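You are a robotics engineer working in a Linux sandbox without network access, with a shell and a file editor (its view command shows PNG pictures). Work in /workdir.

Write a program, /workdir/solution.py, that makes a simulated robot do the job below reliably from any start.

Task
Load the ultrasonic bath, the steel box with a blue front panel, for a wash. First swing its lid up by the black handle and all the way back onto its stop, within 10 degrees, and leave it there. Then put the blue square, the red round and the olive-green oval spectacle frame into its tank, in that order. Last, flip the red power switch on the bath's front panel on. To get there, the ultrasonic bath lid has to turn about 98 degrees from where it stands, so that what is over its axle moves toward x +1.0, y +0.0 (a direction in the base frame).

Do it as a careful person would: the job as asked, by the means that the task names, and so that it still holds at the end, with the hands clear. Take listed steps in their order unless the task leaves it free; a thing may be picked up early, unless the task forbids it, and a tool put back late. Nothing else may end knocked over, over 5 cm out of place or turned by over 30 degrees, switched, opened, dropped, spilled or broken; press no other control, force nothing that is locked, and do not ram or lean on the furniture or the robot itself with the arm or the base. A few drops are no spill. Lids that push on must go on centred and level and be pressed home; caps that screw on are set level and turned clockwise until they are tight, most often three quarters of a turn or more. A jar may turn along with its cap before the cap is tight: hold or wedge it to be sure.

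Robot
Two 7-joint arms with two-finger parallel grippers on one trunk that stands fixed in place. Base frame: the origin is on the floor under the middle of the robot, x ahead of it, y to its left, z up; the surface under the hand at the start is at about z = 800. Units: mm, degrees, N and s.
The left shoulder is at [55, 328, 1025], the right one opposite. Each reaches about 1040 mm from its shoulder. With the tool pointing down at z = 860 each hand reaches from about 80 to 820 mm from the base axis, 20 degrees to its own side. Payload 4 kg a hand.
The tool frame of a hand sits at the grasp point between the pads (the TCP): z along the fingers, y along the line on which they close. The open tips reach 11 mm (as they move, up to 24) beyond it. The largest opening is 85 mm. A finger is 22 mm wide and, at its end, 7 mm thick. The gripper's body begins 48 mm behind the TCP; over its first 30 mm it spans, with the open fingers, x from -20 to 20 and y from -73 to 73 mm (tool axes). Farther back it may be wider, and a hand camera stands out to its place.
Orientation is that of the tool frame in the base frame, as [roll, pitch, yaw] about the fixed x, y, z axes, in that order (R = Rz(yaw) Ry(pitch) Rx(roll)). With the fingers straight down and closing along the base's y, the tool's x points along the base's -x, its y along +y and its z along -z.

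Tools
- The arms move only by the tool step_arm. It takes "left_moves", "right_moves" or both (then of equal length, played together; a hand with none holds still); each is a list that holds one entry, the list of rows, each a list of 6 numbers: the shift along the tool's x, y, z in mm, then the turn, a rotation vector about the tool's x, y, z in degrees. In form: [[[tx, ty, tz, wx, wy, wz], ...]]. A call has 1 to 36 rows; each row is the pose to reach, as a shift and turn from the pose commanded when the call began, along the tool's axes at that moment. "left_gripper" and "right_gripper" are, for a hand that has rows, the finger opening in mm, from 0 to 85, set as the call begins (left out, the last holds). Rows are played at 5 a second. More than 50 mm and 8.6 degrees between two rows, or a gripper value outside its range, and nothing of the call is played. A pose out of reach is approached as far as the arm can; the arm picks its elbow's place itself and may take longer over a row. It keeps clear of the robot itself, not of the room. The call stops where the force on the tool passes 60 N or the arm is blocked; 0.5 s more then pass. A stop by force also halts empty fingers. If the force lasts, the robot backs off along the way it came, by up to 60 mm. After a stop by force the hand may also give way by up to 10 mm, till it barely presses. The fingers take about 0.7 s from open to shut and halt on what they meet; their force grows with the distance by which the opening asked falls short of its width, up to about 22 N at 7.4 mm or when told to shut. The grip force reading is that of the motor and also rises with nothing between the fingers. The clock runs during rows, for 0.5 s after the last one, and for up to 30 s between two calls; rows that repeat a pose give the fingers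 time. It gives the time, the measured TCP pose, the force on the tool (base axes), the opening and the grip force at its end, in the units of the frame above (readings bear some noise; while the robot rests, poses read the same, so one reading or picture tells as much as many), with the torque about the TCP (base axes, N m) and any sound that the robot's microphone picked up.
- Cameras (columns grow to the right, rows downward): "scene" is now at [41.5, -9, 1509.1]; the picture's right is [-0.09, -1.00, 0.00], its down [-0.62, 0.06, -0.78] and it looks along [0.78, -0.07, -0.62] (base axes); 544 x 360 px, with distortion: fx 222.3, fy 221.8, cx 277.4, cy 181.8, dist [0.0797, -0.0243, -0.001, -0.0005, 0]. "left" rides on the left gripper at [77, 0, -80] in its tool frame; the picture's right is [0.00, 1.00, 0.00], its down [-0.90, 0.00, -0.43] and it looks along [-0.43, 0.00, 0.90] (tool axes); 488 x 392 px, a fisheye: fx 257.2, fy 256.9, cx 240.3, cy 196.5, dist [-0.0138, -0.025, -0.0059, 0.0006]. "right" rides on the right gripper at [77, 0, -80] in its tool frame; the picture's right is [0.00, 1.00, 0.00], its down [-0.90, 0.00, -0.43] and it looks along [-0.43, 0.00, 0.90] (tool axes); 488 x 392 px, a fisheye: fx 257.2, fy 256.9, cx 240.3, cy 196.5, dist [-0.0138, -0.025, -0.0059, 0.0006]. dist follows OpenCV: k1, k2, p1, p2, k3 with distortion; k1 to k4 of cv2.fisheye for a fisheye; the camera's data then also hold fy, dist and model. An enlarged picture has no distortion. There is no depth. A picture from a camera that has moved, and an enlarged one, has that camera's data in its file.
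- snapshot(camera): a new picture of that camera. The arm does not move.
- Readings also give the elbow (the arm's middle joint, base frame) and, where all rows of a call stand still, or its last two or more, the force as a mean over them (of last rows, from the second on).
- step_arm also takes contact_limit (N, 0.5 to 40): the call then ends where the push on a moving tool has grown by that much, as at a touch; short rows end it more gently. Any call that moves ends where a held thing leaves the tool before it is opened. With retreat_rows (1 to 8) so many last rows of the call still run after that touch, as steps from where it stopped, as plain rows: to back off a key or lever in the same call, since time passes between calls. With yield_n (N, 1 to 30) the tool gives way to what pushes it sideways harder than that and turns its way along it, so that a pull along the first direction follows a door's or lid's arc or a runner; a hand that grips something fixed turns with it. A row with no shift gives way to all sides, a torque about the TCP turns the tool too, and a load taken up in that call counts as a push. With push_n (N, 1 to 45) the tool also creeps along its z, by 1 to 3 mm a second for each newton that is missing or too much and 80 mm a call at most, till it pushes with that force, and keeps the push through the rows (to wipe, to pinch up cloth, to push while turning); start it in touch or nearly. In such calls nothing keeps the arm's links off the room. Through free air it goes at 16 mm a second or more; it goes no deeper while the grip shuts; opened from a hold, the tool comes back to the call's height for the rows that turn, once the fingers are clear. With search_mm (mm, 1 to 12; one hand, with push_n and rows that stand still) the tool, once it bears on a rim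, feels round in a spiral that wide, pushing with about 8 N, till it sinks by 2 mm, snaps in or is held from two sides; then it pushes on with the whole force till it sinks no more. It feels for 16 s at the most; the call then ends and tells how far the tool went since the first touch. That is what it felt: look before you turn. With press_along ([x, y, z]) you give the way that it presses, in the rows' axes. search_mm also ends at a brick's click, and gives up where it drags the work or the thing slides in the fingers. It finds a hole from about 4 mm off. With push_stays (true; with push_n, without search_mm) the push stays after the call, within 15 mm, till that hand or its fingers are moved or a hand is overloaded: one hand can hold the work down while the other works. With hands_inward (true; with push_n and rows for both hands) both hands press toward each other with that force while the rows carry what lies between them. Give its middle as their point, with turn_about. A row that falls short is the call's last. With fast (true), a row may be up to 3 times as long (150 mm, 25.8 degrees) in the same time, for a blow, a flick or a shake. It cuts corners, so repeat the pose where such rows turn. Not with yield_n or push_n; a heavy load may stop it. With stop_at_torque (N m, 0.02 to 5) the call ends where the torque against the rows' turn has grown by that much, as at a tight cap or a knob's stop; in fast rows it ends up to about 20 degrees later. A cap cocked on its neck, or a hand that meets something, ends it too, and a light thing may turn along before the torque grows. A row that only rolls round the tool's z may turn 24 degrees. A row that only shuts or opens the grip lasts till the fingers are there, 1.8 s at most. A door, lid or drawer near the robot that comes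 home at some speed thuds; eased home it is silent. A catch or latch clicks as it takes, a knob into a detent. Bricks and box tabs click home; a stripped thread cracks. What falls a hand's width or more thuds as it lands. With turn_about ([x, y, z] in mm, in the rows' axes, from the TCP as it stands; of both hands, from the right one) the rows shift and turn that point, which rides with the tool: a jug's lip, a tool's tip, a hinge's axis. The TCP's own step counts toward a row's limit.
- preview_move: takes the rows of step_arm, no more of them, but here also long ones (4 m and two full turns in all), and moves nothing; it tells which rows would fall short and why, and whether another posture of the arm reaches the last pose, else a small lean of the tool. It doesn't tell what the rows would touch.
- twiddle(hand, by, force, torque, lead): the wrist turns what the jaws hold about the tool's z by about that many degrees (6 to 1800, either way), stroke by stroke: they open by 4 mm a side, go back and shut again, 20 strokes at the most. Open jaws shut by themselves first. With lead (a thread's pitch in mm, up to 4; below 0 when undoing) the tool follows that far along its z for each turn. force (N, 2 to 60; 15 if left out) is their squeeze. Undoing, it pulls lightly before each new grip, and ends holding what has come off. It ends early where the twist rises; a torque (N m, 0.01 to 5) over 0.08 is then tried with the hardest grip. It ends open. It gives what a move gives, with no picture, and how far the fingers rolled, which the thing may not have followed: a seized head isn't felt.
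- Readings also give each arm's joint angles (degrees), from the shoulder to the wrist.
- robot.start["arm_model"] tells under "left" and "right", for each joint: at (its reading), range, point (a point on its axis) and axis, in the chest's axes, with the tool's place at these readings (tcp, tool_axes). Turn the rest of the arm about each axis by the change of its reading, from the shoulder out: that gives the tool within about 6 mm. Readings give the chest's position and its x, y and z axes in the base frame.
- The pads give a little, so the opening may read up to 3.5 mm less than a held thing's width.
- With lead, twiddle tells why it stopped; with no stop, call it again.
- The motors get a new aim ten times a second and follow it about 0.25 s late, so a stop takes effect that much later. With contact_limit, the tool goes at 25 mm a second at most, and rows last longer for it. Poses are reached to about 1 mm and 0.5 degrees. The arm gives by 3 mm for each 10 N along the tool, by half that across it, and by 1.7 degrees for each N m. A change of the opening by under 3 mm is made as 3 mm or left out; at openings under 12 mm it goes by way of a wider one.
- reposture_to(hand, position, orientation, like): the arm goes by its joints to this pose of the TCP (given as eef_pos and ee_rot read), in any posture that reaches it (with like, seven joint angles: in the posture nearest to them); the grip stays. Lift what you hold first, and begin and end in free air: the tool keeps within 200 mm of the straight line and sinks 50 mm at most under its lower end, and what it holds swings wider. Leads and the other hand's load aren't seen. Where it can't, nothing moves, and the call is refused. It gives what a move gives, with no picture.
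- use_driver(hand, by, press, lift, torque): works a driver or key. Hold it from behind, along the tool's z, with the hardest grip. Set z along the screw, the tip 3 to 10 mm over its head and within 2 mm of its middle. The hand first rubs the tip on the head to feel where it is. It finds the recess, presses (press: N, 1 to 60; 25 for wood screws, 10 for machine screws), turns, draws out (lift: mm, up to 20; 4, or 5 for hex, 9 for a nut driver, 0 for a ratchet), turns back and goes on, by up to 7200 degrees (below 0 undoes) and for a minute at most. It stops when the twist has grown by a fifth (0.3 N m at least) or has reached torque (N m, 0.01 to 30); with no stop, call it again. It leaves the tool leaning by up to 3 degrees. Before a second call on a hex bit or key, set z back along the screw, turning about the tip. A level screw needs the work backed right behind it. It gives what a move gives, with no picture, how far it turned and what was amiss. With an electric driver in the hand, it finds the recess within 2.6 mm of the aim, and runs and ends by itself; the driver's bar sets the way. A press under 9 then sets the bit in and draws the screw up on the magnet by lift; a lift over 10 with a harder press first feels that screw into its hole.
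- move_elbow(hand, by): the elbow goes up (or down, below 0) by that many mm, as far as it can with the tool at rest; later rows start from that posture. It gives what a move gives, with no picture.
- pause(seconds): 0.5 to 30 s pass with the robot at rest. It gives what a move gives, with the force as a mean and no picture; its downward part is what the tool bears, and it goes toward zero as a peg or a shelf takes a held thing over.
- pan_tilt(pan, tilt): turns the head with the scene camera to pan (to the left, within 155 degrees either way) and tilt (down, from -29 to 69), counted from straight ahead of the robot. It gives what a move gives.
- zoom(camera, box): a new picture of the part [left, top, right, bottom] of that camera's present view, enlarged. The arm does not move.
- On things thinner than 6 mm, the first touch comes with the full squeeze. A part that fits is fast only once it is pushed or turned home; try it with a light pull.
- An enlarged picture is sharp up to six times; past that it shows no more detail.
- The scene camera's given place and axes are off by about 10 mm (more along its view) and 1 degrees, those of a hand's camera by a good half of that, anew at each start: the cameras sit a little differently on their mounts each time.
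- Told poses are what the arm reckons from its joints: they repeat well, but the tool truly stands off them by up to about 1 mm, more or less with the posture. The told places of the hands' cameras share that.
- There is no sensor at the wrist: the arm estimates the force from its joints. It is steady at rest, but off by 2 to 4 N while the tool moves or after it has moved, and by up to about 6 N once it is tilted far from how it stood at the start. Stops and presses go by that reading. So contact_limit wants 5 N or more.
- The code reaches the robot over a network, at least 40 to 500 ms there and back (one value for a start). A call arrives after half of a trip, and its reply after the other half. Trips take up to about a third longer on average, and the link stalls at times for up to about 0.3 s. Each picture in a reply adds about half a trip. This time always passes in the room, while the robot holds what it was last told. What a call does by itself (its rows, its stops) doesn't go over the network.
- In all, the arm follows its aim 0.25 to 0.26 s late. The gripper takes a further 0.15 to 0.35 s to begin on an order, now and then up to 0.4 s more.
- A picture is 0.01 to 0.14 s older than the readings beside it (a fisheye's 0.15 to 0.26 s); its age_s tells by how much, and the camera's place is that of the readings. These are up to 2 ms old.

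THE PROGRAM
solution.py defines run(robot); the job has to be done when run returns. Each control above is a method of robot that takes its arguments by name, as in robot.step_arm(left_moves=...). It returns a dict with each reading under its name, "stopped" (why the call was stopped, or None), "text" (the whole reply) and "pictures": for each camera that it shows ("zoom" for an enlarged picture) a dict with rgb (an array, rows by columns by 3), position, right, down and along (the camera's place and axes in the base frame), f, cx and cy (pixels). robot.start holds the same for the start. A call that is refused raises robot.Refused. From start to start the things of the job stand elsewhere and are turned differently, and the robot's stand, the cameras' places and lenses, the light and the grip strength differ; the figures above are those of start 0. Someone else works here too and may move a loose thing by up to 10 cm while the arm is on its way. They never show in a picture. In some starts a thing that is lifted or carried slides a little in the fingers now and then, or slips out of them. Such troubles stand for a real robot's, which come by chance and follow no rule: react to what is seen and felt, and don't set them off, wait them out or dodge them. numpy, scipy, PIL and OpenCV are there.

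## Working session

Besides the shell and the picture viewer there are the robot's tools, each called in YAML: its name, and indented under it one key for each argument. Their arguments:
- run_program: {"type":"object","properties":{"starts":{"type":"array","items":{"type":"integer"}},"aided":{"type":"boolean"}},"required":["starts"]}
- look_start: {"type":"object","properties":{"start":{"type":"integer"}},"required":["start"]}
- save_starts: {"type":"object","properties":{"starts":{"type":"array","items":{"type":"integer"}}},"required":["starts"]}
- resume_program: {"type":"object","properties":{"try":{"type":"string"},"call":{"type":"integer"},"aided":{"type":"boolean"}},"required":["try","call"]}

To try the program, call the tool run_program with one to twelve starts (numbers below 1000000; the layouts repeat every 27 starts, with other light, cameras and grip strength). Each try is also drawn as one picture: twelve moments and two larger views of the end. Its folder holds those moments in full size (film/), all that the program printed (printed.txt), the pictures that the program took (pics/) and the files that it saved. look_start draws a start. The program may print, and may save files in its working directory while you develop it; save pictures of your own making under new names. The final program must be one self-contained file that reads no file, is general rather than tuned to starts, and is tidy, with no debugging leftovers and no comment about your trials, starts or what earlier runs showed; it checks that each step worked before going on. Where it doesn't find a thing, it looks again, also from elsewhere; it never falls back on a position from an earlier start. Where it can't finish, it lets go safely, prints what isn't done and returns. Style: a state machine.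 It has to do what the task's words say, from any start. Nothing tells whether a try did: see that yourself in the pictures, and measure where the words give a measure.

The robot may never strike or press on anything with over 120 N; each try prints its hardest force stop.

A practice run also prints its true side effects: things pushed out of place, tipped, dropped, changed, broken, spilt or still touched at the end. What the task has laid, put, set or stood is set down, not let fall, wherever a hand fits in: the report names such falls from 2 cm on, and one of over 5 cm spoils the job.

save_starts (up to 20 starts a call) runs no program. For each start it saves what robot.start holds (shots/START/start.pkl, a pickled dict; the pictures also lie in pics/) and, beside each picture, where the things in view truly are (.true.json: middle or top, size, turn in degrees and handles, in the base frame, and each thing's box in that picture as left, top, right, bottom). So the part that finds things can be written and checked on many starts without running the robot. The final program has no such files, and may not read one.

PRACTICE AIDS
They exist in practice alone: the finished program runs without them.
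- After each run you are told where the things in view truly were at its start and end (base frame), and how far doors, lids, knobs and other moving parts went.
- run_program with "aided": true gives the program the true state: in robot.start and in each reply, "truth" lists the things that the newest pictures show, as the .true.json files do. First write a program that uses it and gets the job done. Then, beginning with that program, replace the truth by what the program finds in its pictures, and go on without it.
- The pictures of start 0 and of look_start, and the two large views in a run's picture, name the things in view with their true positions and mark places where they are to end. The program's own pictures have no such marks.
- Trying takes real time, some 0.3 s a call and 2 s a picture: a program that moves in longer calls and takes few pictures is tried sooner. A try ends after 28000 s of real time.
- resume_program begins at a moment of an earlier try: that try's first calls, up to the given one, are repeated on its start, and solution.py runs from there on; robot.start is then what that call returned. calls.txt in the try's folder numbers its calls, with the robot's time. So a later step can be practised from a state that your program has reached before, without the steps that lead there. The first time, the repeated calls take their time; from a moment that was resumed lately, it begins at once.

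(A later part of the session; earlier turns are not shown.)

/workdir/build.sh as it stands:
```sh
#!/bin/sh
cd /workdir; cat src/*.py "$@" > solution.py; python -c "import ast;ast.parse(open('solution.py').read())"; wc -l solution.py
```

```bash
cd /workdir && cat src/40_arm.py src/50_plan.py src/55_lid.py
```

```text
# ---------------------------------------------------------------- the arms

WRIST = 310.0           # from the TCP back to the wrist's middle
REACH = 724.0           # from the shoulder to the wrist, with the elbow still a little bent
TRAVEL_Z = BENCH_Z + 265
APPROACH = 45.0         # the last stretch to a thing, along the fingers


class Trouble(Exception):
    """A step can't go on as planned."""


def hand_axes(lean, heading):
    """Fingers down, the camera's side toward heading, then the whole leant by a rotation vector."""
    return spin(lean) @ spin(heading * Z) @ np.diag([1.0, -1, -1])


def lean_and_heading(axes):
    lean = turn_between(-Z, axes[:, 2])
    return lean, azimuth(spin(-lean) @ axes[:, 0])


class Arm:
    """One arm: moves to poses given in the base frame, and its camera."""

    def __init__(self, robot, side, readings):
        self.robot, self.side, self.readings = robot, side, readings
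        chest = Pose(np.array(readings["chest position"]), np.array(readings["chest axes"]).T)
        self.shoulder = chest.world(robot.start["arm_model"][side]["point"][1])
        self.outward = np.sign(self.shoulder[1])
        self.rest = Pose(np.array([420, 530 * self.outward, BENCH_Z + 340]), hand_axes(0 * X, 45 * self.outward))
        self.aimed_axes = self.pose.axes
        self.mount = NOMINAL_MOUNT
        self.fence = Pose(np.array([2000.0, 0, 0]), np.eye(3))      # the hand crosses on its near side only

    @property
    def pose(self):
        return Pose(np.array(self.readings[self.side + "_eef_pos"]),
                    Rotation.from_euler("xyz", self.readings[self.side + "_ee_rot"], degrees=True).as_matrix())

    @property
    def opening(self):
        return self.readings[self.side + "_grip_width"]

    @property
    def holds(self):
        """Whether the fingers, told to shut, have something between them."""
        return self.opening > 5

    @property
    def parked(self):
        return self.is_at(self.rest, 20)

    def is_at(self, pose, tolerance):
        return (np.linalg.norm(self.pose.at - pose.at) < tolerance
                and np.linalg.norm(spin_of(pose.axes.T @ self.pose.axes)) < 3)

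    def settle(self):
        self.readings.update(self.robot.pause(seconds=0.5))

    def picture(self):
        self.settle()
        return self.robot.snapshot(camera=self.side)["pictures"][self.side]

    def look(self):
        view = View(self.picture(), self.pose.carry(self.mount))
        for block in finger_blocks(self.opening):
            view.hide(self.pose.world(block))
        return view

    def calibrate(self, picture):
        mount, quality = calibrate_mount(picture, self.opening)
        if quality > 0.7:
            self.mount = mount
        return quality > 0.7

    def stretch(self, pose):
        """Distance from the shoulder to the wrist."""
        return np.linalg.norm(pose.advanced(-WRIST).at - self.shoulder, axis=-1)

    def bearing(self, point):
        return azimuth(point - self.shoulder)

    def within_reach(self, pose):
        """The pose, leant toward the shoulder as far as it takes to reach it."""
        about = unit(np.cross(pose.at - self.shoulder, Z))
        for lean in range(0, 60):
            leant = Pose(pose.at, spin(lean * about) @ pose.axes)
            if self.stretch(leant) <= REACH:
                break
        return leant

    def above(self, pose):
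        return self.within_reach(pose.shifted(max(TRAVEL_Z - pose.at[2], 0) * Z))

    def vantage(self, pose):
        """Above the pose, as far as that is on the near side of the fence."""
        return self.above(pose.shifted(-max(self.fence.local(pose.at)[0], 0) * self.fence.axes[:, 0]))

    def _between(self, a, b, step):
        """Poses from a to b. The hand rolls the way that never turns its camera to the shoulder."""
        (lean_a, heading_a), (lean_b, heading_b) = lean_and_heading(a.axes), lean_and_heading(b.axes)
        roll = wrap(heading_b - heading_a)
        if abs(roll) > 30:
            bearing = self.bearing((a.at + b.at) / 2)
            roll = wrap(heading_b - bearing) - wrap(heading_a - bearing)
        turn = np.hypot(roll, np.linalg.norm(lean_b - lean_a))
        count = int(max(np.linalg.norm(b.at - a.at) / step, turn / (0.18 * step))) + 1
        return [Pose(a.at + t * (b.at - a.at), hand_axes(lean_a + t * (lean_b - lean_a), heading_a + t * roll))
                for t in np.arange(1, count + 1) / count]

    def _path(self, waypoints, step):
        poses = [Pose(self.pose.at, self.aimed_axes)]
        for waypoint in waypoints:
            poses += self._between(poses[-1], waypoint, step)
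        return poses[1:]

    def _rows(self, poses):
        base = Pose(self.pose.at, self.aimed_axes)
        return {self.side + "_moves": [[[*base.local(p.at).tolist(), *spin_of(base.axes.T @ p.axes).tolist()]
                                        for p in poses]]}

    def _note(self, reply, aimed_axes):
        self.readings.update(reply)
        off = np.linalg.norm(spin_of(aimed_axes.T @ self.pose.axes))
        self.aimed_axes = self.pose.axes if reply["stopped"] or off > 2 else aimed_axes

    def move(self, *waypoints, grip=None, step=40, **options):
        """Straight through the waypoints. Gives why the arm was stopped, or None."""
        poses = self._path(waypoints, step)
        if grip is not None:
            options[self.side + "_gripper"] = float(grip)
        for start in range(0, len(poses), 36):
            part = poses[start:start + 36]
            reply = self.robot.step_arm(**self._rows(part), **options)
            self._note(reply, part[-1].axes)
            if reply["stopped"]:
                return reply["stopped"]
        return None

    def go(self, *waypoints, **options):
        """A move through free air that has to arrive."""
        stopped = self.move(*waypoints, **options)
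        if stopped or not self.is_at(waypoints[-1], 8):
            raise Trouble(f"the {self.side} hand did not arrive: {stopped or 'out of reach'}")

    def set_grip(self, opening):
        """Opens or shuts the fingers in place; gives the opening that came of it."""
        rows = {self.side + "_moves": [[[0.0] * 6] * 4], self.side + "_gripper": float(np.clip(opening, 0, 85))}
        self._note(self.robot.step_arm(**rows), self.aimed_axes)
        return self.opening

    def can_follow(self, *waypoints):
        poses = self._path(waypoints, 40)
        poses = poses[::-(len(poses) // 36 + 1)][::-1]
        return "fall short" not in self.robot.preview_move(**self._rows(poses))["text"]

    def unwind(self):
        """Through the joints to the resting place, ending with the elbow up and the wrist untwisted."""
        bearing = self.bearing(self.rest.at)
        like = [-self.outward * bearing, 15, 0, 85, 0, 80, abs(bearing) - 45]
        self._note(self.robot.reposture_to(
            hand=self.side, position=self.rest.at.tolist(), like=[float(q) for q in like],
            orientation=Rotation.from_matrix(self.rest.axes).as_euler("xyz", degrees=True).tolist()), self.rest.axes)

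    def _route(self, goal):
        here = Pose(self.pose.at, self.aimed_axes)
        poses = [self.above(here)]
        for stop in self.vantage(here), self.vantage(goal), self.above(goal):
            poses += [self.within_reach(p) for p in self._between(poses[-1], stop, 160)]
        return poses

    def travel(self, goal, grip=None):
        """Up, and across everything on the bench to above the goal."""
        if not self.can_follow(*self._route(goal)):
            self.park(afresh=True)
            if not self.can_follow(*self._route(goal)):
                raise Trouble(f"the {self.side} arm finds no way")
        self.go(*self._route(goal), grip=grip)
        if self.readings[self.side + "_elbow"][2] < TRAVEL_Z + 50:
            self._note(self.robot.move_elbow(hand=self.side, by=150), self.aimed_axes)

    def park(self, afresh=False):
        if not self.parked:
            stopped = self.move(*self._route(self.rest))
            if stopped:
                raise Trouble(f"the {self.side} hand was stopped on its way out: {stopped}")
        shoulder_lift = self.readings[self.side + "_joint angles"][1]
        if afresh or not self.parked or shoulder_lift < 0:
            self.unwind()

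    def lower(self, pose):
        """Straight down to about the pose, until something bears the load. Gives the height over the pose."""
        for again in False, True:
            if again:
                self.move(self.pose.shifted(10 * Z))
            if not self.move(pose.shifted(20 * Z), contact_limit=9):
                self.move(pose.shifted(-12 * Z), contact_limit=6)
            height = self.pose.at[2] - pose.at[2]
            if height < 10 or not self.holds:
                break
        return height

    def rise(self):
        """Back along the fingers, then up to the height of travel."""
        clear = self.pose.advanced(-APPROACH)
        self.go(clear, self.above(clear))


# ---------------------------------------------------------------- planning a frame's way into the tank

SLOTS = (-72, 0, 72)    # where the frames are to stand, along the tank
Grasp = namedtuple("Grasp", "point along width tip_z opening")
Transfer = namedtuple("Transfer", "arm grasp pick")


def bath_clearance(bath, points):
    """The least gap between these points and the bath with its lid open."""
    p = bath.local(points)
    beside, above = (np.abs(p[:, :2]) - BODY_HALF).max(1), p[:, 2] - RIM_Z
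    inside = (TANK_HALF - np.abs(p[:, :2])).min(1)
    body = np.maximum(np.maximum(beside, above), inside)
    lid = np.maximum(HINGE[0] - 8 + 0.14 * above - p[:, 0], np.abs(p[:, 1]) - BODY_HALF[1])
    return min(body.min(), lid.min())


def gap(a, b):
    return np.linalg.norm(a[:, None] - b[None], axis=-1).min() if len(b) else np.inf


def pad_points(opening):
    side = opening / 2
    return lattice((-11, 0, 11), (-side - 7, -side, side, side + 7), tip_reach(opening) - np.arange(0, 37, 9))


def grasps(model, pose, others):
    """Pinches from above: over the bridge of a standing frame, or across a lens of one that lies."""
    along = unit(pose.axes[:, 1] * [1, 1, 0])
    across = np.cross(Z, along)
    points = pose.world(model.points)
    standing = abs(pose.axes[2, 2]) > 0.75
    found = []
    for station, margin in itertools.product((0, 24, -24) if standing else (35, -35), (22, 12)):
        part = points[np.abs(model.points[:, 1] - station) < 13]
        side = part @ across
        level = pose.world([0, station, 10])[2] if standing else part[[side.argmin(), side.argmax()], 2].min()
        tip_z = max(level - 10, model.foot(pose) + 3)
        point = pose.world([0, station, 0])
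        point = point + across * ((side.min() + side.max()) / 2 - point @ across)
        width = np.ptp(side) + 2 * WIRE
        grasp = Grasp(np.array([*point[:2], tip_z + 10]), along, width, tip_z, min(width + margin, 85))
        room = gap(pinch_pose(grasp, azimuth(along), 0, 0).world(pad_points(grasp.opening)), others)
        found.append((-min(room, 7), grasp))
    return [grasp for _, grasp in sorted(found, key=first)]


def pinch_pose(grasp, heading, lengthwise, sideways):
    """The hand on a grasp, leant in the plane of its pads and then about the frame's length."""
    upright = hand_axes(0 * X, heading)
    axes = spin(sideways * upright[:, 0]) @ spin(lengthwise * upright[:, 1]) @ upright
    pose = Pose(grasp.point, axes).advanced(10 - tip_reach(grasp.width))
    return pose.shifted((grasp.tip_z - pose.world(pad_points(grasp.width))[:, 2].min()) * Z)


def usable(arm, bath, pose, opening):
    """The arm reaches this pose and the point it approaches from, and the hand has room there."""
    if max(arm.stretch(pose), arm.stretch(pose.advanced(-APPROACH))) > REACH:
        return False
    outline = pose.world(hand_outline(opening))
    return (abs(wrap(lean_and_heading(pose.axes)[1] - arm.bearing(pose.at))) < 125
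            and outline[outline @ pose.axes[:, 2] < pose.at @ pose.axes[:, 2] - 50, 2].min() > BENCH_Z + 40
            and min(bath_clearance(bath, outline - d * pose.axes[:, 2]) for d in (0, APPROACH)) > 8)


def plan_set_down(arm, bath, held, up, width, slot, others):
    """Cost and pose of the best set-down in the tank. The held points and their up are in the tool frame."""
    spots = lattice((-10, -30), range(-108, 109, 18), [FLOOR_Z])
    spot_costs = ((spots[:, 0] + 10) / 30) ** 2 + np.abs(spots[:, 1] - slot) / 24
    level = spin(turn_between(up, -Z))
    options = []
    for heading, tilt in lattice(range(-180, 180, 15), (0, -6, 6, -12, 12)):
        upright = bath.axes @ hand_axes(0 * X, heading)
        axes = spin(tilt * upright[:, 0]) @ upright @ level
        points = held @ axes.T @ bath.axes
        low, high = points.min(0), points.max(0)
        poses = Pose(bath.world(spots - [*(low + high)[:2] / 2, low[2] - WIRE]), axes)
        fits = (np.abs(spots[:, :2]) + (high - low)[:2] / 2 < TANK_HALF - 8).all(1) & (arm.stretch(poses) < REACH)
        costs = spot_costs + (wrap(2 * heading) / 60) ** 2 + (tilt / 7) ** 2
        options += [(cost, Pose(at, axes)) for cost, at in zip(costs[fits], poses.at[fits])]
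    moving = np.concatenate([held, pad_points(width + 12)])
    for cost, pose in sorted(options, key=first)[:300]:
        if usable(arm, bath, pose, width + 12) and gap(pose.world(moving), others) > 14:
            return cost, pose
    return np.inf, None


def plan_transfer(arms, bath, points, grasp, slot, others):
    """The arm and grip with which taking and setting down need the least leaning, or None."""
    leans = sorted(lattice(range(-36, 37, 4), range(-16, 17, 4)), key=lambda a: a[0] ** 2 + 2 * a[1] ** 2)
    best, best_cost = None, np.inf
    for arm, flip in itertools.product(arms, (0, 180)):
        tried = set()
        for lengthwise, sideways in leans:
            cost = (lengthwise ** 2 + 2 * sideways ** 2) / 100 + 0.5 * arm.parked
            if cost >= best_cost:
                break
            pick = pinch_pose(grasp, azimuth(grasp.along) + flip, lengthwise, sideways)
            if lengthwise not in tried and usable(arm, bath, pick, grasp.opening):
                tried.add(lengthwise)
                more, _ = plan_set_down(arm, bath, pick.local(points), Z @ pick.axes, grasp.width, slot, others)
                if cost + more < best_cost:
                    best, best_cost = Transfer(arm, grasp, pick), cost + more
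    return best


# ---------------------------------------------------------------- hand poses at the bath

def facing(bath, pitch):
    """Tool axes with the fingers toward the bath, this far below level, one over the other."""
    axes = bath.axes @ spin(pitch * Y)
    return tool_axes(axes[:, 0], axes[:, 2])


def handle_vantage(bath):
    return Pose(bath.world(HANDLE), facing(bath, 55)).advanced(-108)


class LidWork:
    """The hand carries the handle well past the lid's balance, as far as it reaches with that grip;
    from there its shut fingertips push the handle on to the stop."""

    def __init__(self, arm, bath):
        self.arm, self.bath = arm, bath
        for self.carried_to in range(80, 60, -1):
            if max(arm.stretch(self.holding(self.carried_to).advanced(-d)) for d in (0, 32)) < REACH:
                break
        self.clear_of_sweep = self.over(80).shifted(-150 * bath.axes[:, 0])

    def holding(self, angle):
        return Pose(on_lid(self.bath, HANDLE, angle), facing(self.bath, self.carried_to - 22)).advanced(-13)

    def pushing(self, angle):
        """Fingertips on the bar, as steep as the arm reaches. They ride up as the lid's edge nears them."""
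        yaw = self.arm.bearing(on_lid(self.bath, HANDLE, LID_STOP))
        for pitch in np.arange(48, 20, -0.5):
            axes = hand_axes((pitch - 90) * (spin(yaw * Z) @ Y), yaw)
            tips = on_lid(self.bath, HANDLE, angle) + np.interp(angle, (82, LID_STOP), (3, 7.5)) * axes[:, 0]
            pose = Pose(tips, axes).advanced(-tip_reach(0) - BAR_RADIUS)
            if self.arm.stretch(pose) < REACH:
                break
        return pose

    def over(self, angle, distance=70):
        """Drawn back from the handle and lifted off the lid's edge."""
        pose = self.pushing(angle).advanced(-distance)
        return self.arm.within_reach(pose.shifted(7 * pose.axes[:, 0]))
```

```bash
cd /workdir && cat src/60_job.py; cat dev/spy.py dev/sab_drop.py dev/cfg.py dev/digest.py dev/ed.py
```

```text
# ---------------------------------------------------------------- the job

PATIENCE = 7            # how often a state may be entered for the same step
LIKELY = 0.6            # the least likeness at which a frame counts as seen
HEAD_POSES = ((0, 48), (-35, 42), (35, 42), (0, 30))
PRESSES = ((15, 9), (28, 14), (40, 19))     # force limit and stroke of the tries at the switch


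class Errand:
    """What is known about one frame and its way into the tank."""

    def __init__(self, model, slot):
        self.model, self.slot = model, slot
        self.pose = None            # where it was last seen
        self.lookouts = None        # the looks that are still to be taken in a search for it
        self.views = []
        self.misses = 0
        self.arm = self.pick = None     # the arm that took it last, and the hand's pose then
        self.in_hand = None         # its pose in the tool frame, while it is held
        self.snags = []             # its points where it met something on the way down into the tank
        self.set_down = False
        self.loaded = False


class Job:
    """The state machine. A state is a method that does one step, checks it and gives the next state."""

    def __init__(self, robot):
        self.robot = robot
        readings = dict(robot.start)
        self.arms = [Arm(robot, side, readings) for side in ("left", "right")]
        self.errands = [Errand(model, slot) for model, slot in zip(FRAMES, SLOTS)]
        self.bath = self.bath_arm = self.lid_work = None
        self.lid = 0.0
        self.lid_on_stop = False
        self.pushes = self.presses = 0
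        self.powered = False

    def run(self):
        visits = Counter()
        state = self.make_room
        while state:
            visits[state, self.errand] += 1
            if visits[state, self.errand] > PATIENCE:
                state = self.give_up
            try:
                state = state()
            except (Trouble, self.robot.Refused) as trouble:
                print(f"{state.__name__}: {trouble}")
                state = None if state == self.give_up else self.recover
        undone = ([] if self.lid_on_stop else ["the lid is not back on its stop"]) + [
            f"the {e.model.name} is not in the tank" for e in self.errands if not e.loaded] + (
            [] if self.powered else ["the power is not on"])
        print("Not done: " + "; ".join(undone) if undone else "Done.")

    # ---- shared by the states

    @property
    def errand(self):
        """The frame whose turn it is."""
        return next((errand for errand in self.errands if not errand.loaded), None)

    def next_state(self):
        if self.bath is None:
            return self.measure_bath
        if not self.lid_on_stop:
            return self.check_lid
        if self.errand:
            return self.view_frame if self.errand.pose else self.locate_frame
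        return self.press_switch

    def park(self, but=None):
        for arm in self.arms:
            if arm is not but:
                arm.park()

    def bring(self, arm, goal, grip=None):
        self.park(but=arm)
        arm.travel(goal, grip)

    def reach_round_lid(self, pose, grip):
        if np.linalg.norm(self.bath_arm.pose.at - pose.at) > 100:
            self.bring(self.bath_arm, self.lid_work.clear_of_sweep)
        self.bath_arm.go(pose, grip=grip)

    def nearest_arm(self, point):
        return min(self.arms, key=lambda arm: np.linalg.norm(arm.shoulder - point))

    def survey(self):
        """A wide view from the head that shows the bath, and the bath's rough pose in it."""
        self.park()
        for pan, tilt in HEAD_POSES:
            self.robot.pan_tilt(pan=pan, tilt=tilt)
            view = View(self.robot.snapshot(camera="scene")["pictures"]["scene"])
            bath = find_bath(view)
            if bath:
                return view, bath
        raise Trouble("the bath is not to be seen")

    def head_view(self, place):
        self.park()
        wide = View(self.robot.start["pictures"]["scene"])
        ray = place - wide.camera.at
        tilt = np.degrees(np.arctan2(-ray[2], np.hypot(*ray[:2])))
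        self.robot.pan_tilt(pan=float(azimuth(place)), tilt=float(min(tilt, 69)))
        half = 280 * wide.scale(place) * np.array([1, 2 / 3])
        reply = self.robot.zoom(camera="scene", box=[*(wide.centre - half).tolist(), *(wide.centre + half).tolist()])
        return View(reply["pictures"]["zoom"])

    def hand_view(self, place):
        arm = self.nearest_arm(place)
        self.bring(arm, arm.vantage(Pose(place, hand_axes(0 * X, arm.bearing(place)))), grip=60)
        return arm.look()

    def find_frames(self, views, place, reach):
        """Notes the frames that the views show round a place. Tells whether the one whose turn it is does."""
        views = [narrowed(view, self.bath, place) for view in views]
        found = False
        for errand in self.errands:
            if errand is self.errand or errand.loaded == in_tank(self.bath, place):
                likeness, pose = search_frame(errand.model, views, place, reach)
                if likeness > LIKELY:
                    errand.pose = errand.model.resting(pose, place[2], 10)
                    found |= errand is self.errand
        return found

    def lose_frame(self, hint):
        """Lays out the search for the frame: from the head, then from a hand, each from the hint outward."""
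        places = [hint, self.bath.at, *lattice((300, 520, 740), range(-550, 551, 220), [0])]
        places = sorted((ground_under(self.bath, p) for p in places), key=lambda p: np.linalg.norm((p - hint)[:2]))
        self.errand.pose = self.errand.in_hand = None
        self.errand.lookouts = ([(self.hand_view if in_tank(self.bath, p) else self.head_view, p) for p in places]
                                + [(self.hand_view, p) for p in places[:8]])
        return self.locate_frame

    def obstacles(self):
        """The points of the other frames, and of where this one snagged."""
        others = [e.pose.world(e.model.points) for e in self.errands if e.pose and e is not self.errand]
        return np.concatenate([np.zeros((0, 3)), *others, *self.errand.snags])

    def plan(self):
        """A way to take the frame into the tank, or None. After a miss another grasp comes first."""
        errand, others = self.errand, self.obstacles()
        choices = grasps(errand.model, errand.pose, others)
        for k in range(len(choices)):
            transfer = plan_transfer(self.arms, self.bath, errand.pose.world(errand.model.points),
                                     choices[(errand.misses + k) % len(choices)], errand.slot, others)
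            if transfer:
                return transfer
        return None

    def release(self):
        """Opens the fingers off a frame that rests on something, and rises."""
        errand, arm = self.errand, self.errand.arm
        errand.pose, errand.in_hand = arm.pose.carry(errand.in_hand), None
        arm.set_grip(arm.opening + 12)
        arm.rise()

    def put_back(self):
        """Sets the frame down where it was taken."""
        self.errand.arm.travel(self.errand.pick)
        self.errand.arm.lower(self.errand.pick)
        self.release()

    def back_off(self):
        """Takes the hands off whatever they are at, and out of the way."""
        for arm in self.arms:
            if not arm.parked:
                arm.set_grip(arm.opening + 8)
                arm.move(arm.pose.advanced(-70))
        self.park()

    # ---- the bath and its lid

    def make_room(self):
        for arm in self.arms:
            calibrated = arm.calibrate(self.robot.start["pictures"][arm.side])
            arm.unwind()
            if not calibrated:
                arm.calibrate(arm.picture())
        return self.measure_bath

    def measure_bath(self):
        _, rough = self.survey()
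        arm = self.nearest_arm(rough.at)
        self.bring(arm, handle_vantage(rough), grip=32)
        for shift in (0, 0, 0), (-30, 40, 20), (-30, -40, 20), (-20, 0, 60):
            arm.go(handle_vantage(rough).shifted(rough.axes @ shift))
            self.bath = fit_bath(arm.look(), rough)
            if self.bath:
                self.bath_arm, self.lid_work = arm, LidWork(arm, self.bath)
                for each in self.arms:
                    each.fence = self.bath.shifted(-10 * self.bath.axes[:, 0])
                return self.grip_handle
        raise Trouble("the lid's handle is not to be seen")

    def grip_handle(self):
        arm, hold = self.bath_arm, self.lid_work.holding(self.lid)
        self.reach_round_lid(hold.advanced(-35), grip=32)
        arm.move(hold, contact_limit=10)
        if not (arm.is_at(hold, 6) and abs(arm.set_grip(0) - 2 * BAR_RADIUS) < 4):
            if self.lid < 5:
                self.bath = None
            raise Trouble("the handle is not between the fingers")
        return self.swing_lid

    def swing_lid(self):
        arm = self.bath_arm
        angles = np.linspace(self.lid, self.lid_work.carried_to, 22)
        arc = [self.lid_work.holding(angle) for angle in angles]
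        arm.move(*arc[1:], step=30)
        reached = np.argmin([np.linalg.norm(pose.at - arm.pose.at) for pose in arc])
        if angles[reached] < 62:
            if arm.holds:
                arm.move(*arc[reached::-1], step=30)
            raise Trouble("the lid did not come up")
        self.lid = angles[reached]
        arm.set_grip(17)
        arm.move(arm.pose.advanced(-32))
        return self.check_lid

    def check_lid(self):
        work = self.lid_work
        for vantage in *map(work.over, (max(self.lid, 70), work.carried_to, LID_STOP)), handle_vantage(self.bath):
            self.reach_round_lid(vantage, grip=0)
            angle = lid_angle(self.bath_arm.look(), self.bath)
            if angle is not None:
                self.lid, self.lid_on_stop = angle, angle > LID_STOP - 4
                return self.next_state() if self.lid_on_stop else self.seat_lid if angle > 58 else self.grip_handle
        raise Trouble("the lid's handle is not to be seen")

    def seat_lid(self):
        arm, work = self.bath_arm, self.lid_work
        self.reach_round_lid(work.over(self.lid), grip=0)
        arm.go(work.pushing(self.lid).advanced(-12))
        arm.move(*[work.pushing(angle) for angle in np.linspace(self.lid, LID_STOP + 1.5, 7)],
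                 contact_limit=min(10 + 8 * self.pushes, 34))
        self.pushes += 1
        self.lid = LID_STOP
        arm.go(work.over(LID_STOP, 6), work.over(LID_STOP))
        return self.check_lid

    # ---- the frames

    def locate_frame(self):
        errand = self.errand
        if errand.lookouts is None:
            self.lose_frame(find_dish(self.survey()[0]))
        while errand.lookouts:
            look, place = errand.lookouts.pop(0)
            if self.find_frames([look(place)], place, 200):
                return self.view_frame
        if errand.set_down:
            print(f"The {errand.model.name} was felt onto the tank's floor and shows nowhere else.")
            return self.count_frame
        print(f"The {errand.model.name} is not to be found.")
        return self.give_up

    def view_frame(self):
        """Two looks from a hand tell where the frame is and how it stands."""
        errand, transfer = self.errand, self.plan()
        place = ground_under(self.bath, errand.pose.at)
        arm = transfer.arm if transfer else self.nearest_arm(place)
        axes = hand_axes(0 * X, lean_and_heading(transfer.pick.axes)[1] if transfer else arm.bearing(place))
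        over = arm.vantage(Pose(place, axes))
        aside = 110 * axes[:, 1] * np.sign(axes[:, 1] @ (arm.shoulder - place))
        self.bring(arm, arm.vantage(Pose(over.at + aside, axes)), grip=60)
        errand.views = [arm.look()]
        arm.go(over)
        errand.views.append(arm.look())
        if not self.find_frames(errand.views, place, 160):
            errand.pose = None
            return self.locate_frame if errand.lookouts else self.lose_frame(place)
        if in_tank(self.bath, errand.pose.at) and (errand.set_down or errand.misses > 2 or not self.plan()):
            return self.count_frame
        errand.set_down = False
        return self.pick_frame

    def pick_frame(self):
        errand, transfer = self.errand, self.plan()
        if not transfer:
            raise Trouble(f"no hand can take the {errand.model.name} as it lies")
        arm, grasp, pick = transfer
        self.bring(arm, pick.advanced(-APPROACH), grip=grasp.opening)
        if arm.move(pick.advanced(-APPROACH), contact_limit=12):
            errand.misses += 1
            raise Trouble(f"something is in the way above the {errand.model.name}")

        place = ground_under(self.bath, errand.pose.at)
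        views = [*errand.views, narrowed(arm.look(), self.bath, place)]
        likeness, pose = confirm_frame(errand.model, views, errand.pose, place[2])
        if likeness < LIKELY:
            print(f"The {errand.model.name} is no longer where it was seen.")
            return self.view_frame
        pick = pick.shifted((pose.world(errand.pose.local(grasp.point)) - grasp.point) * [1, 1, 0])

        arm.go(pick.advanced(-APPROACH))
        arm.move(pick, contact_limit=7)
        if not arm.is_at(pick, 7):
            errand.misses += 1
            raise Trouble(f"the fingers met something beside the {errand.model.name}")
        errand.arm, errand.pick, errand.in_hand = arm, pick, transfer.pick.relate(errand.pose)
        arm.set_grip(0)
        if not arm.holds:
            errand.misses += 1
            raise Trouble(f"the fingers shut beside the {errand.model.name}")
        return self.lift_frame

    def lift_frame(self):
        errand, arm = self.errand, self.errand.arm
        arm.rise()
        likeness, _ = confirm_frame(errand.model, [arm.look()], arm.pose.carry(errand.in_hand))
        if likeness < 0.45 and arm.holds:
            errand.misses += 1
            self.put_back()
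            raise Trouble(f"the {errand.model.name} did not show in the hand")
        return self.set_down_frame

    def set_down_frame(self):
        errand, arm = self.errand, self.errand.arm
        if not arm.holds:
            raise Trouble("the hand is empty")
        held, up = errand.in_hand.world(errand.model.points), Z @ errand.pick.axes
        _, place = plan_set_down(arm, self.bath, held, up, arm.opening, errand.slot, self.obstacles())
        if not place:
            raise Trouble(f"there is no free place for the {errand.model.name} in the tank")
        arm.travel(place)
        height = arm.lower(place)
        if not arm.holds:
            raise Trouble("the hand is empty")
        if height > min(10 * (1 + len(errand.snags)), 30):
            errand.snags.append(place.world(held))
            return self.set_down_frame
        errand.set_down = True
        self.release()
        return self.check_tank

    def check_tank(self):
        place = ground_under(self.bath, self.errand.pose.at)
        if self.find_frames([self.errand.arm.look()], place, 200):
            return self.count_frame
        return self.lose_frame(place)

    def count_frame(self):
        self.errand.loaded = True
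        return self.next_state()

    # ---- the power

    def press_switch(self):
        arm, bath = self.bath_arm, self.bath
        inward, axes = bath.axes[:, 0], facing(bath, 50)
        touch = Pose(bath.world(ROCKER_TOP) - 7 * axes[:, 1], axes).advanced(-tip_reach(0))
        vantage = touch.shifted(40 * Z - 60 * inward)
        self.bring(arm, vantage, grip=0)
        arm.go(vantage, contact_limit=12)
        for shift in 0, 30, -30:
            arm.go(vantage.shifted(shift * bath.axes[:, 1]))
            rocker = reds_on_panel(arm.look(), bath, ROCKER_TOP + [3, 0, -9], (30, 30))
            if len(rocker) > 300:
                break
        else:
            raise Trouble("the power switch is not to be seen")
        touch = touch.shifted((rocker[:, 1].mean() - ROCKER_TOP[1]) * bath.axes[:, 1])
        limit, stroke = PRESSES[min(self.presses, len(PRESSES) - 1)]
        self.presses += 1
        arm.go(touch.shifted(-12 * inward))
        arm.move(touch.shifted(stroke * inward), contact_limit=limit)
        arm.go(touch.shifted(-12 * inward), vantage)
        return self.check_power

    def check_power(self):
        self.powered = len(reds_on_panel(*self.survey(), DISPLAY, (55, 30))) > 100
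        return None if self.powered else self.press_switch

    # ---- when a step fails

    def recover(self):
        errand = self.errand
        if errand and errand.in_hand:
            errand.arm.set_grip(0)
            if errand.arm.holds:
                return self.set_down_frame
            print(f"The {errand.model.name} is not in the hand.")
            self.lose_frame(errand.arm.pose.at)
        self.back_off()
        return self.next_state()

    def give_up(self):
        if self.errand and self.errand.in_hand:
            self.put_back()
        self.back_off()


def run(robot):
    Job(robot).run()


# ---- development only
import pickle
np.set_printoptions(precision=1,suppress=True,linewidth=200)
class Spy:
    def __init__(s,r): s.r=r;s.start=r.start;s.Refused=r.Refused;s.truth={};s.log=open('log.txt','w');s.n=0;s.note(r.start);s.hook=None
    def note(s,d):
        for t in d.get('truth') or []: s.truth[t['name']]=t
    def __getattr__(s,k):
        def f(**a):
            if s.hook: a=s.hook(k,a) or a
            d=getattr(s.r,k)(**a);s.note(d);s.n+=1
            side='left' if 'left_moves' in a or a.get('hand')=='left' else 'right'
            extra=[l[:150] for l in d['text'].split('\n') if not l.startswith(('left_','right_','t:','chest','head')) and 'joints allow' not in l]
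            if k in('step_arm','reposture_to','move_elbow'): print(s.n,k,side,d['t'],d[side+'_eef_pos'],'F',d[side+'_force'],'w',d[side+'_grip_width'],'q',np.round(d[side+'_joint angles']),'elb',round(d[side+'_elbow'][2]),extra,file=s.log,flush=True)
            elif k!='pause': print(s.n,k,extra,file=s.log,flush=True)
            return d
        return f
    def say(s,*a): print('#',*a,file=s.log,flush=True)
STATES='make_room measure_bath grip_handle swing_lid check_lid seat_lid locate_frame view_frame pick_frame lift_frame set_down_frame check_tank count_frame press_switch check_power recover give_up'.split()
def run(robot):
    import functools,traceback
    robot=Spy(robot);say=robot.say;G=globals();keep=[];now=['']
    def state(name):
        f=getattr(Job,name)
        @functools.wraps(f)
        def g(self):
            now[0]=name+(' '+self.errand.model.name.split()[1] if self.errand else '');say('=====',now[0])
            try: return f(self)
            except Trouble as e: say('TROUBLE',e);raise
        setattr(Job,name,g)
    for n in STATES:
        if hasattr(Job,n): state(n)
    def show(x):
        if isinstance(x,Pose): return '%s y%s z%s'%(x.at,np.round(100*x.axes[:,1]).astype(int),np.round(100*x.axes[:,2]).astype(int))
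        if isinstance(x,Transfer): return '%s w%.0f o%.0f pick %s %s'%(x.arm.side,x.grasp.width,x.grasp.opening,x.pick.at,np.r_[lean_and_heading(x.pick.axes)])
        if isinstance(x,tuple): return ' '.join(map(show,x))
        if isinstance(x,np.ndarray) and x.ndim==2: return '%d pts %s'%(len(x),x.mean(0) if len(x) else '')
        return '%.2f'%x if isinstance(x,float) else str(x)
    def watch(name):
        f=G[name]
        def g(*a,**k):
            r=f(*a,**k);say(name,a[0].name if isinstance(a[0],Spectacles) else '',show(r))
            if name in('search_frame','confirm_frame'):
                t=robot.truth.get(a[0].name.split()[1]+' spectacle frame')
                if t: say('      true',t['centre'],t['yaw'],t['tilt'])
                keep.append((name,now[0],a[0].name,[id(v) for v in a[1]],[tuple(x) if isinstance(x,Pose) else x for x in a[2:]],r[0],r[1] and tuple(r[1]),t))
                for v in a[1]: views[id(v)]=v
            return r
        G[name]=g
    views={}
    for n in 'calibrate_mount find_bath fit_bath lid_angle reds_on_panel find_dish search_frame confirm_frame plan_transfer'.split(): watch(n)
    job=Job(robot)
    if 'sabotage' in G: sabotage(robot,job,now)
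    try: job.run()
    except Exception: traceback.print_exc();raise
    finally:
        pickle.dump((keep,{k:dict(rgb=v.rgb.astype(np.uint8),at=v.camera.at,axes=v.camera.axes,focal=v.focal,centre=v.centre,model=v.model,dist=v.dist,clear=v.clear>0.5,water_z=v.water_z) for k,v in views.items()}),open('seen.pkl','wb'))
def sabotage(robot,job,now):
    rng=np.random.default_rng(int(robot.start['pictures']['scene']['f']*10)+SEED);done=set();orig=Arm.travel
    def travel(self,goal,grip=None):
        if now[0].startswith('set_down_frame') and now[0] not in done:
            done.add(now[0]);route=self._route(goal);pts=[route[0]]
            for p in route[1:]: pts+=self._between(pts[-1],p,20)
            d=np.r_[0,np.cumsum([np.linalg.norm(a.at-b.at) for a,b in zip(pts,pts[1:])])];f=rng.uniform(*FRAC);k=np.searchsorted(d,f*d[-1])
            self.go(*pts[1:k+1:4],pts[k]);self.set_grip(self.opening+14);self.set_grip(0)
            print('practice drop',now[0].split()[1],'at',job.bath.local(self.pose.at).round());raise Trouble('practice drop')
        return orig(self,goal,grip)
    Arm.travel=travel
SEED=0;FRAC=(0,1)
import sys,glob,re,collections
for d in sorted(sum([glob.glob(a) for a in sys.argv[1:]],[]),key=lambda s:(s.split('_')[0],int(s.split('start')[-1]))):
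    L=open(d+'/log.txt').read().split('\n');st='';q=collections.defaultdict(list);out=[];arms='';elb=[]
    for l in L:
        if l.startswith('# ====='): st=l.split()[2:];
        m=re.match(r'# (search|confirm)_frame (\w+) (\w+) frame ([\d.]+)',l)
        if m and len(st)>1 and m[3]==st[1]: q[st[0][:5]].append(float(m[4]))
        if l.startswith('# plan_transfer') and st[0]=='pick_frame': arms+=l.split()[2][0]
        if 'TROUBLE' in l: out.append(l[10:70])
        if l.startswith('# lid_angle'): q['lid'].append(float(l.split()[-1]) if 'None' not in l else -1)
        if l.startswith('# reds'): q['reds'].append(float(l.split()[2]))
        if 'reposture' in l or 'move_elbow' in l: q['rep'].append(1)
        m=re.search(r'elb (\d+)',l)
        if m: elb.append(int(m[1]))
    print(d.split('/')[-1],arms,' '.join('%s %.2f'%(k,min(q[k])) for k in('locat','view_','pick_','lift_','check') if q[k]),'lid',q['lid'],'reds',[int(x) for x in q['reds']],'rep',len(q['rep']),'elb',min(elb),out)
def sub(f,a,b):
    f='/workdir/src/'+f if '/' not in f else f
    s=open(f).read();assert s.count(a)==1,(f,a,s.count(a));open(f,'w').write(s.replace(a,b))
def cut(f,a,b,new):
    f='/workdir/src/'+f if '/' not in f else f
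    s=open(f).read();assert s.count(a)==1,(f,a,s.count(a));i=s.index(a);j=s.index(b,i+len(a)) if b else len(s);open(f,'w').write(s[:i]+new+s[j:])
```

```bash
cd /workdir && ./build.sh dev/spy.py
```

```text
1403 solution.py
```

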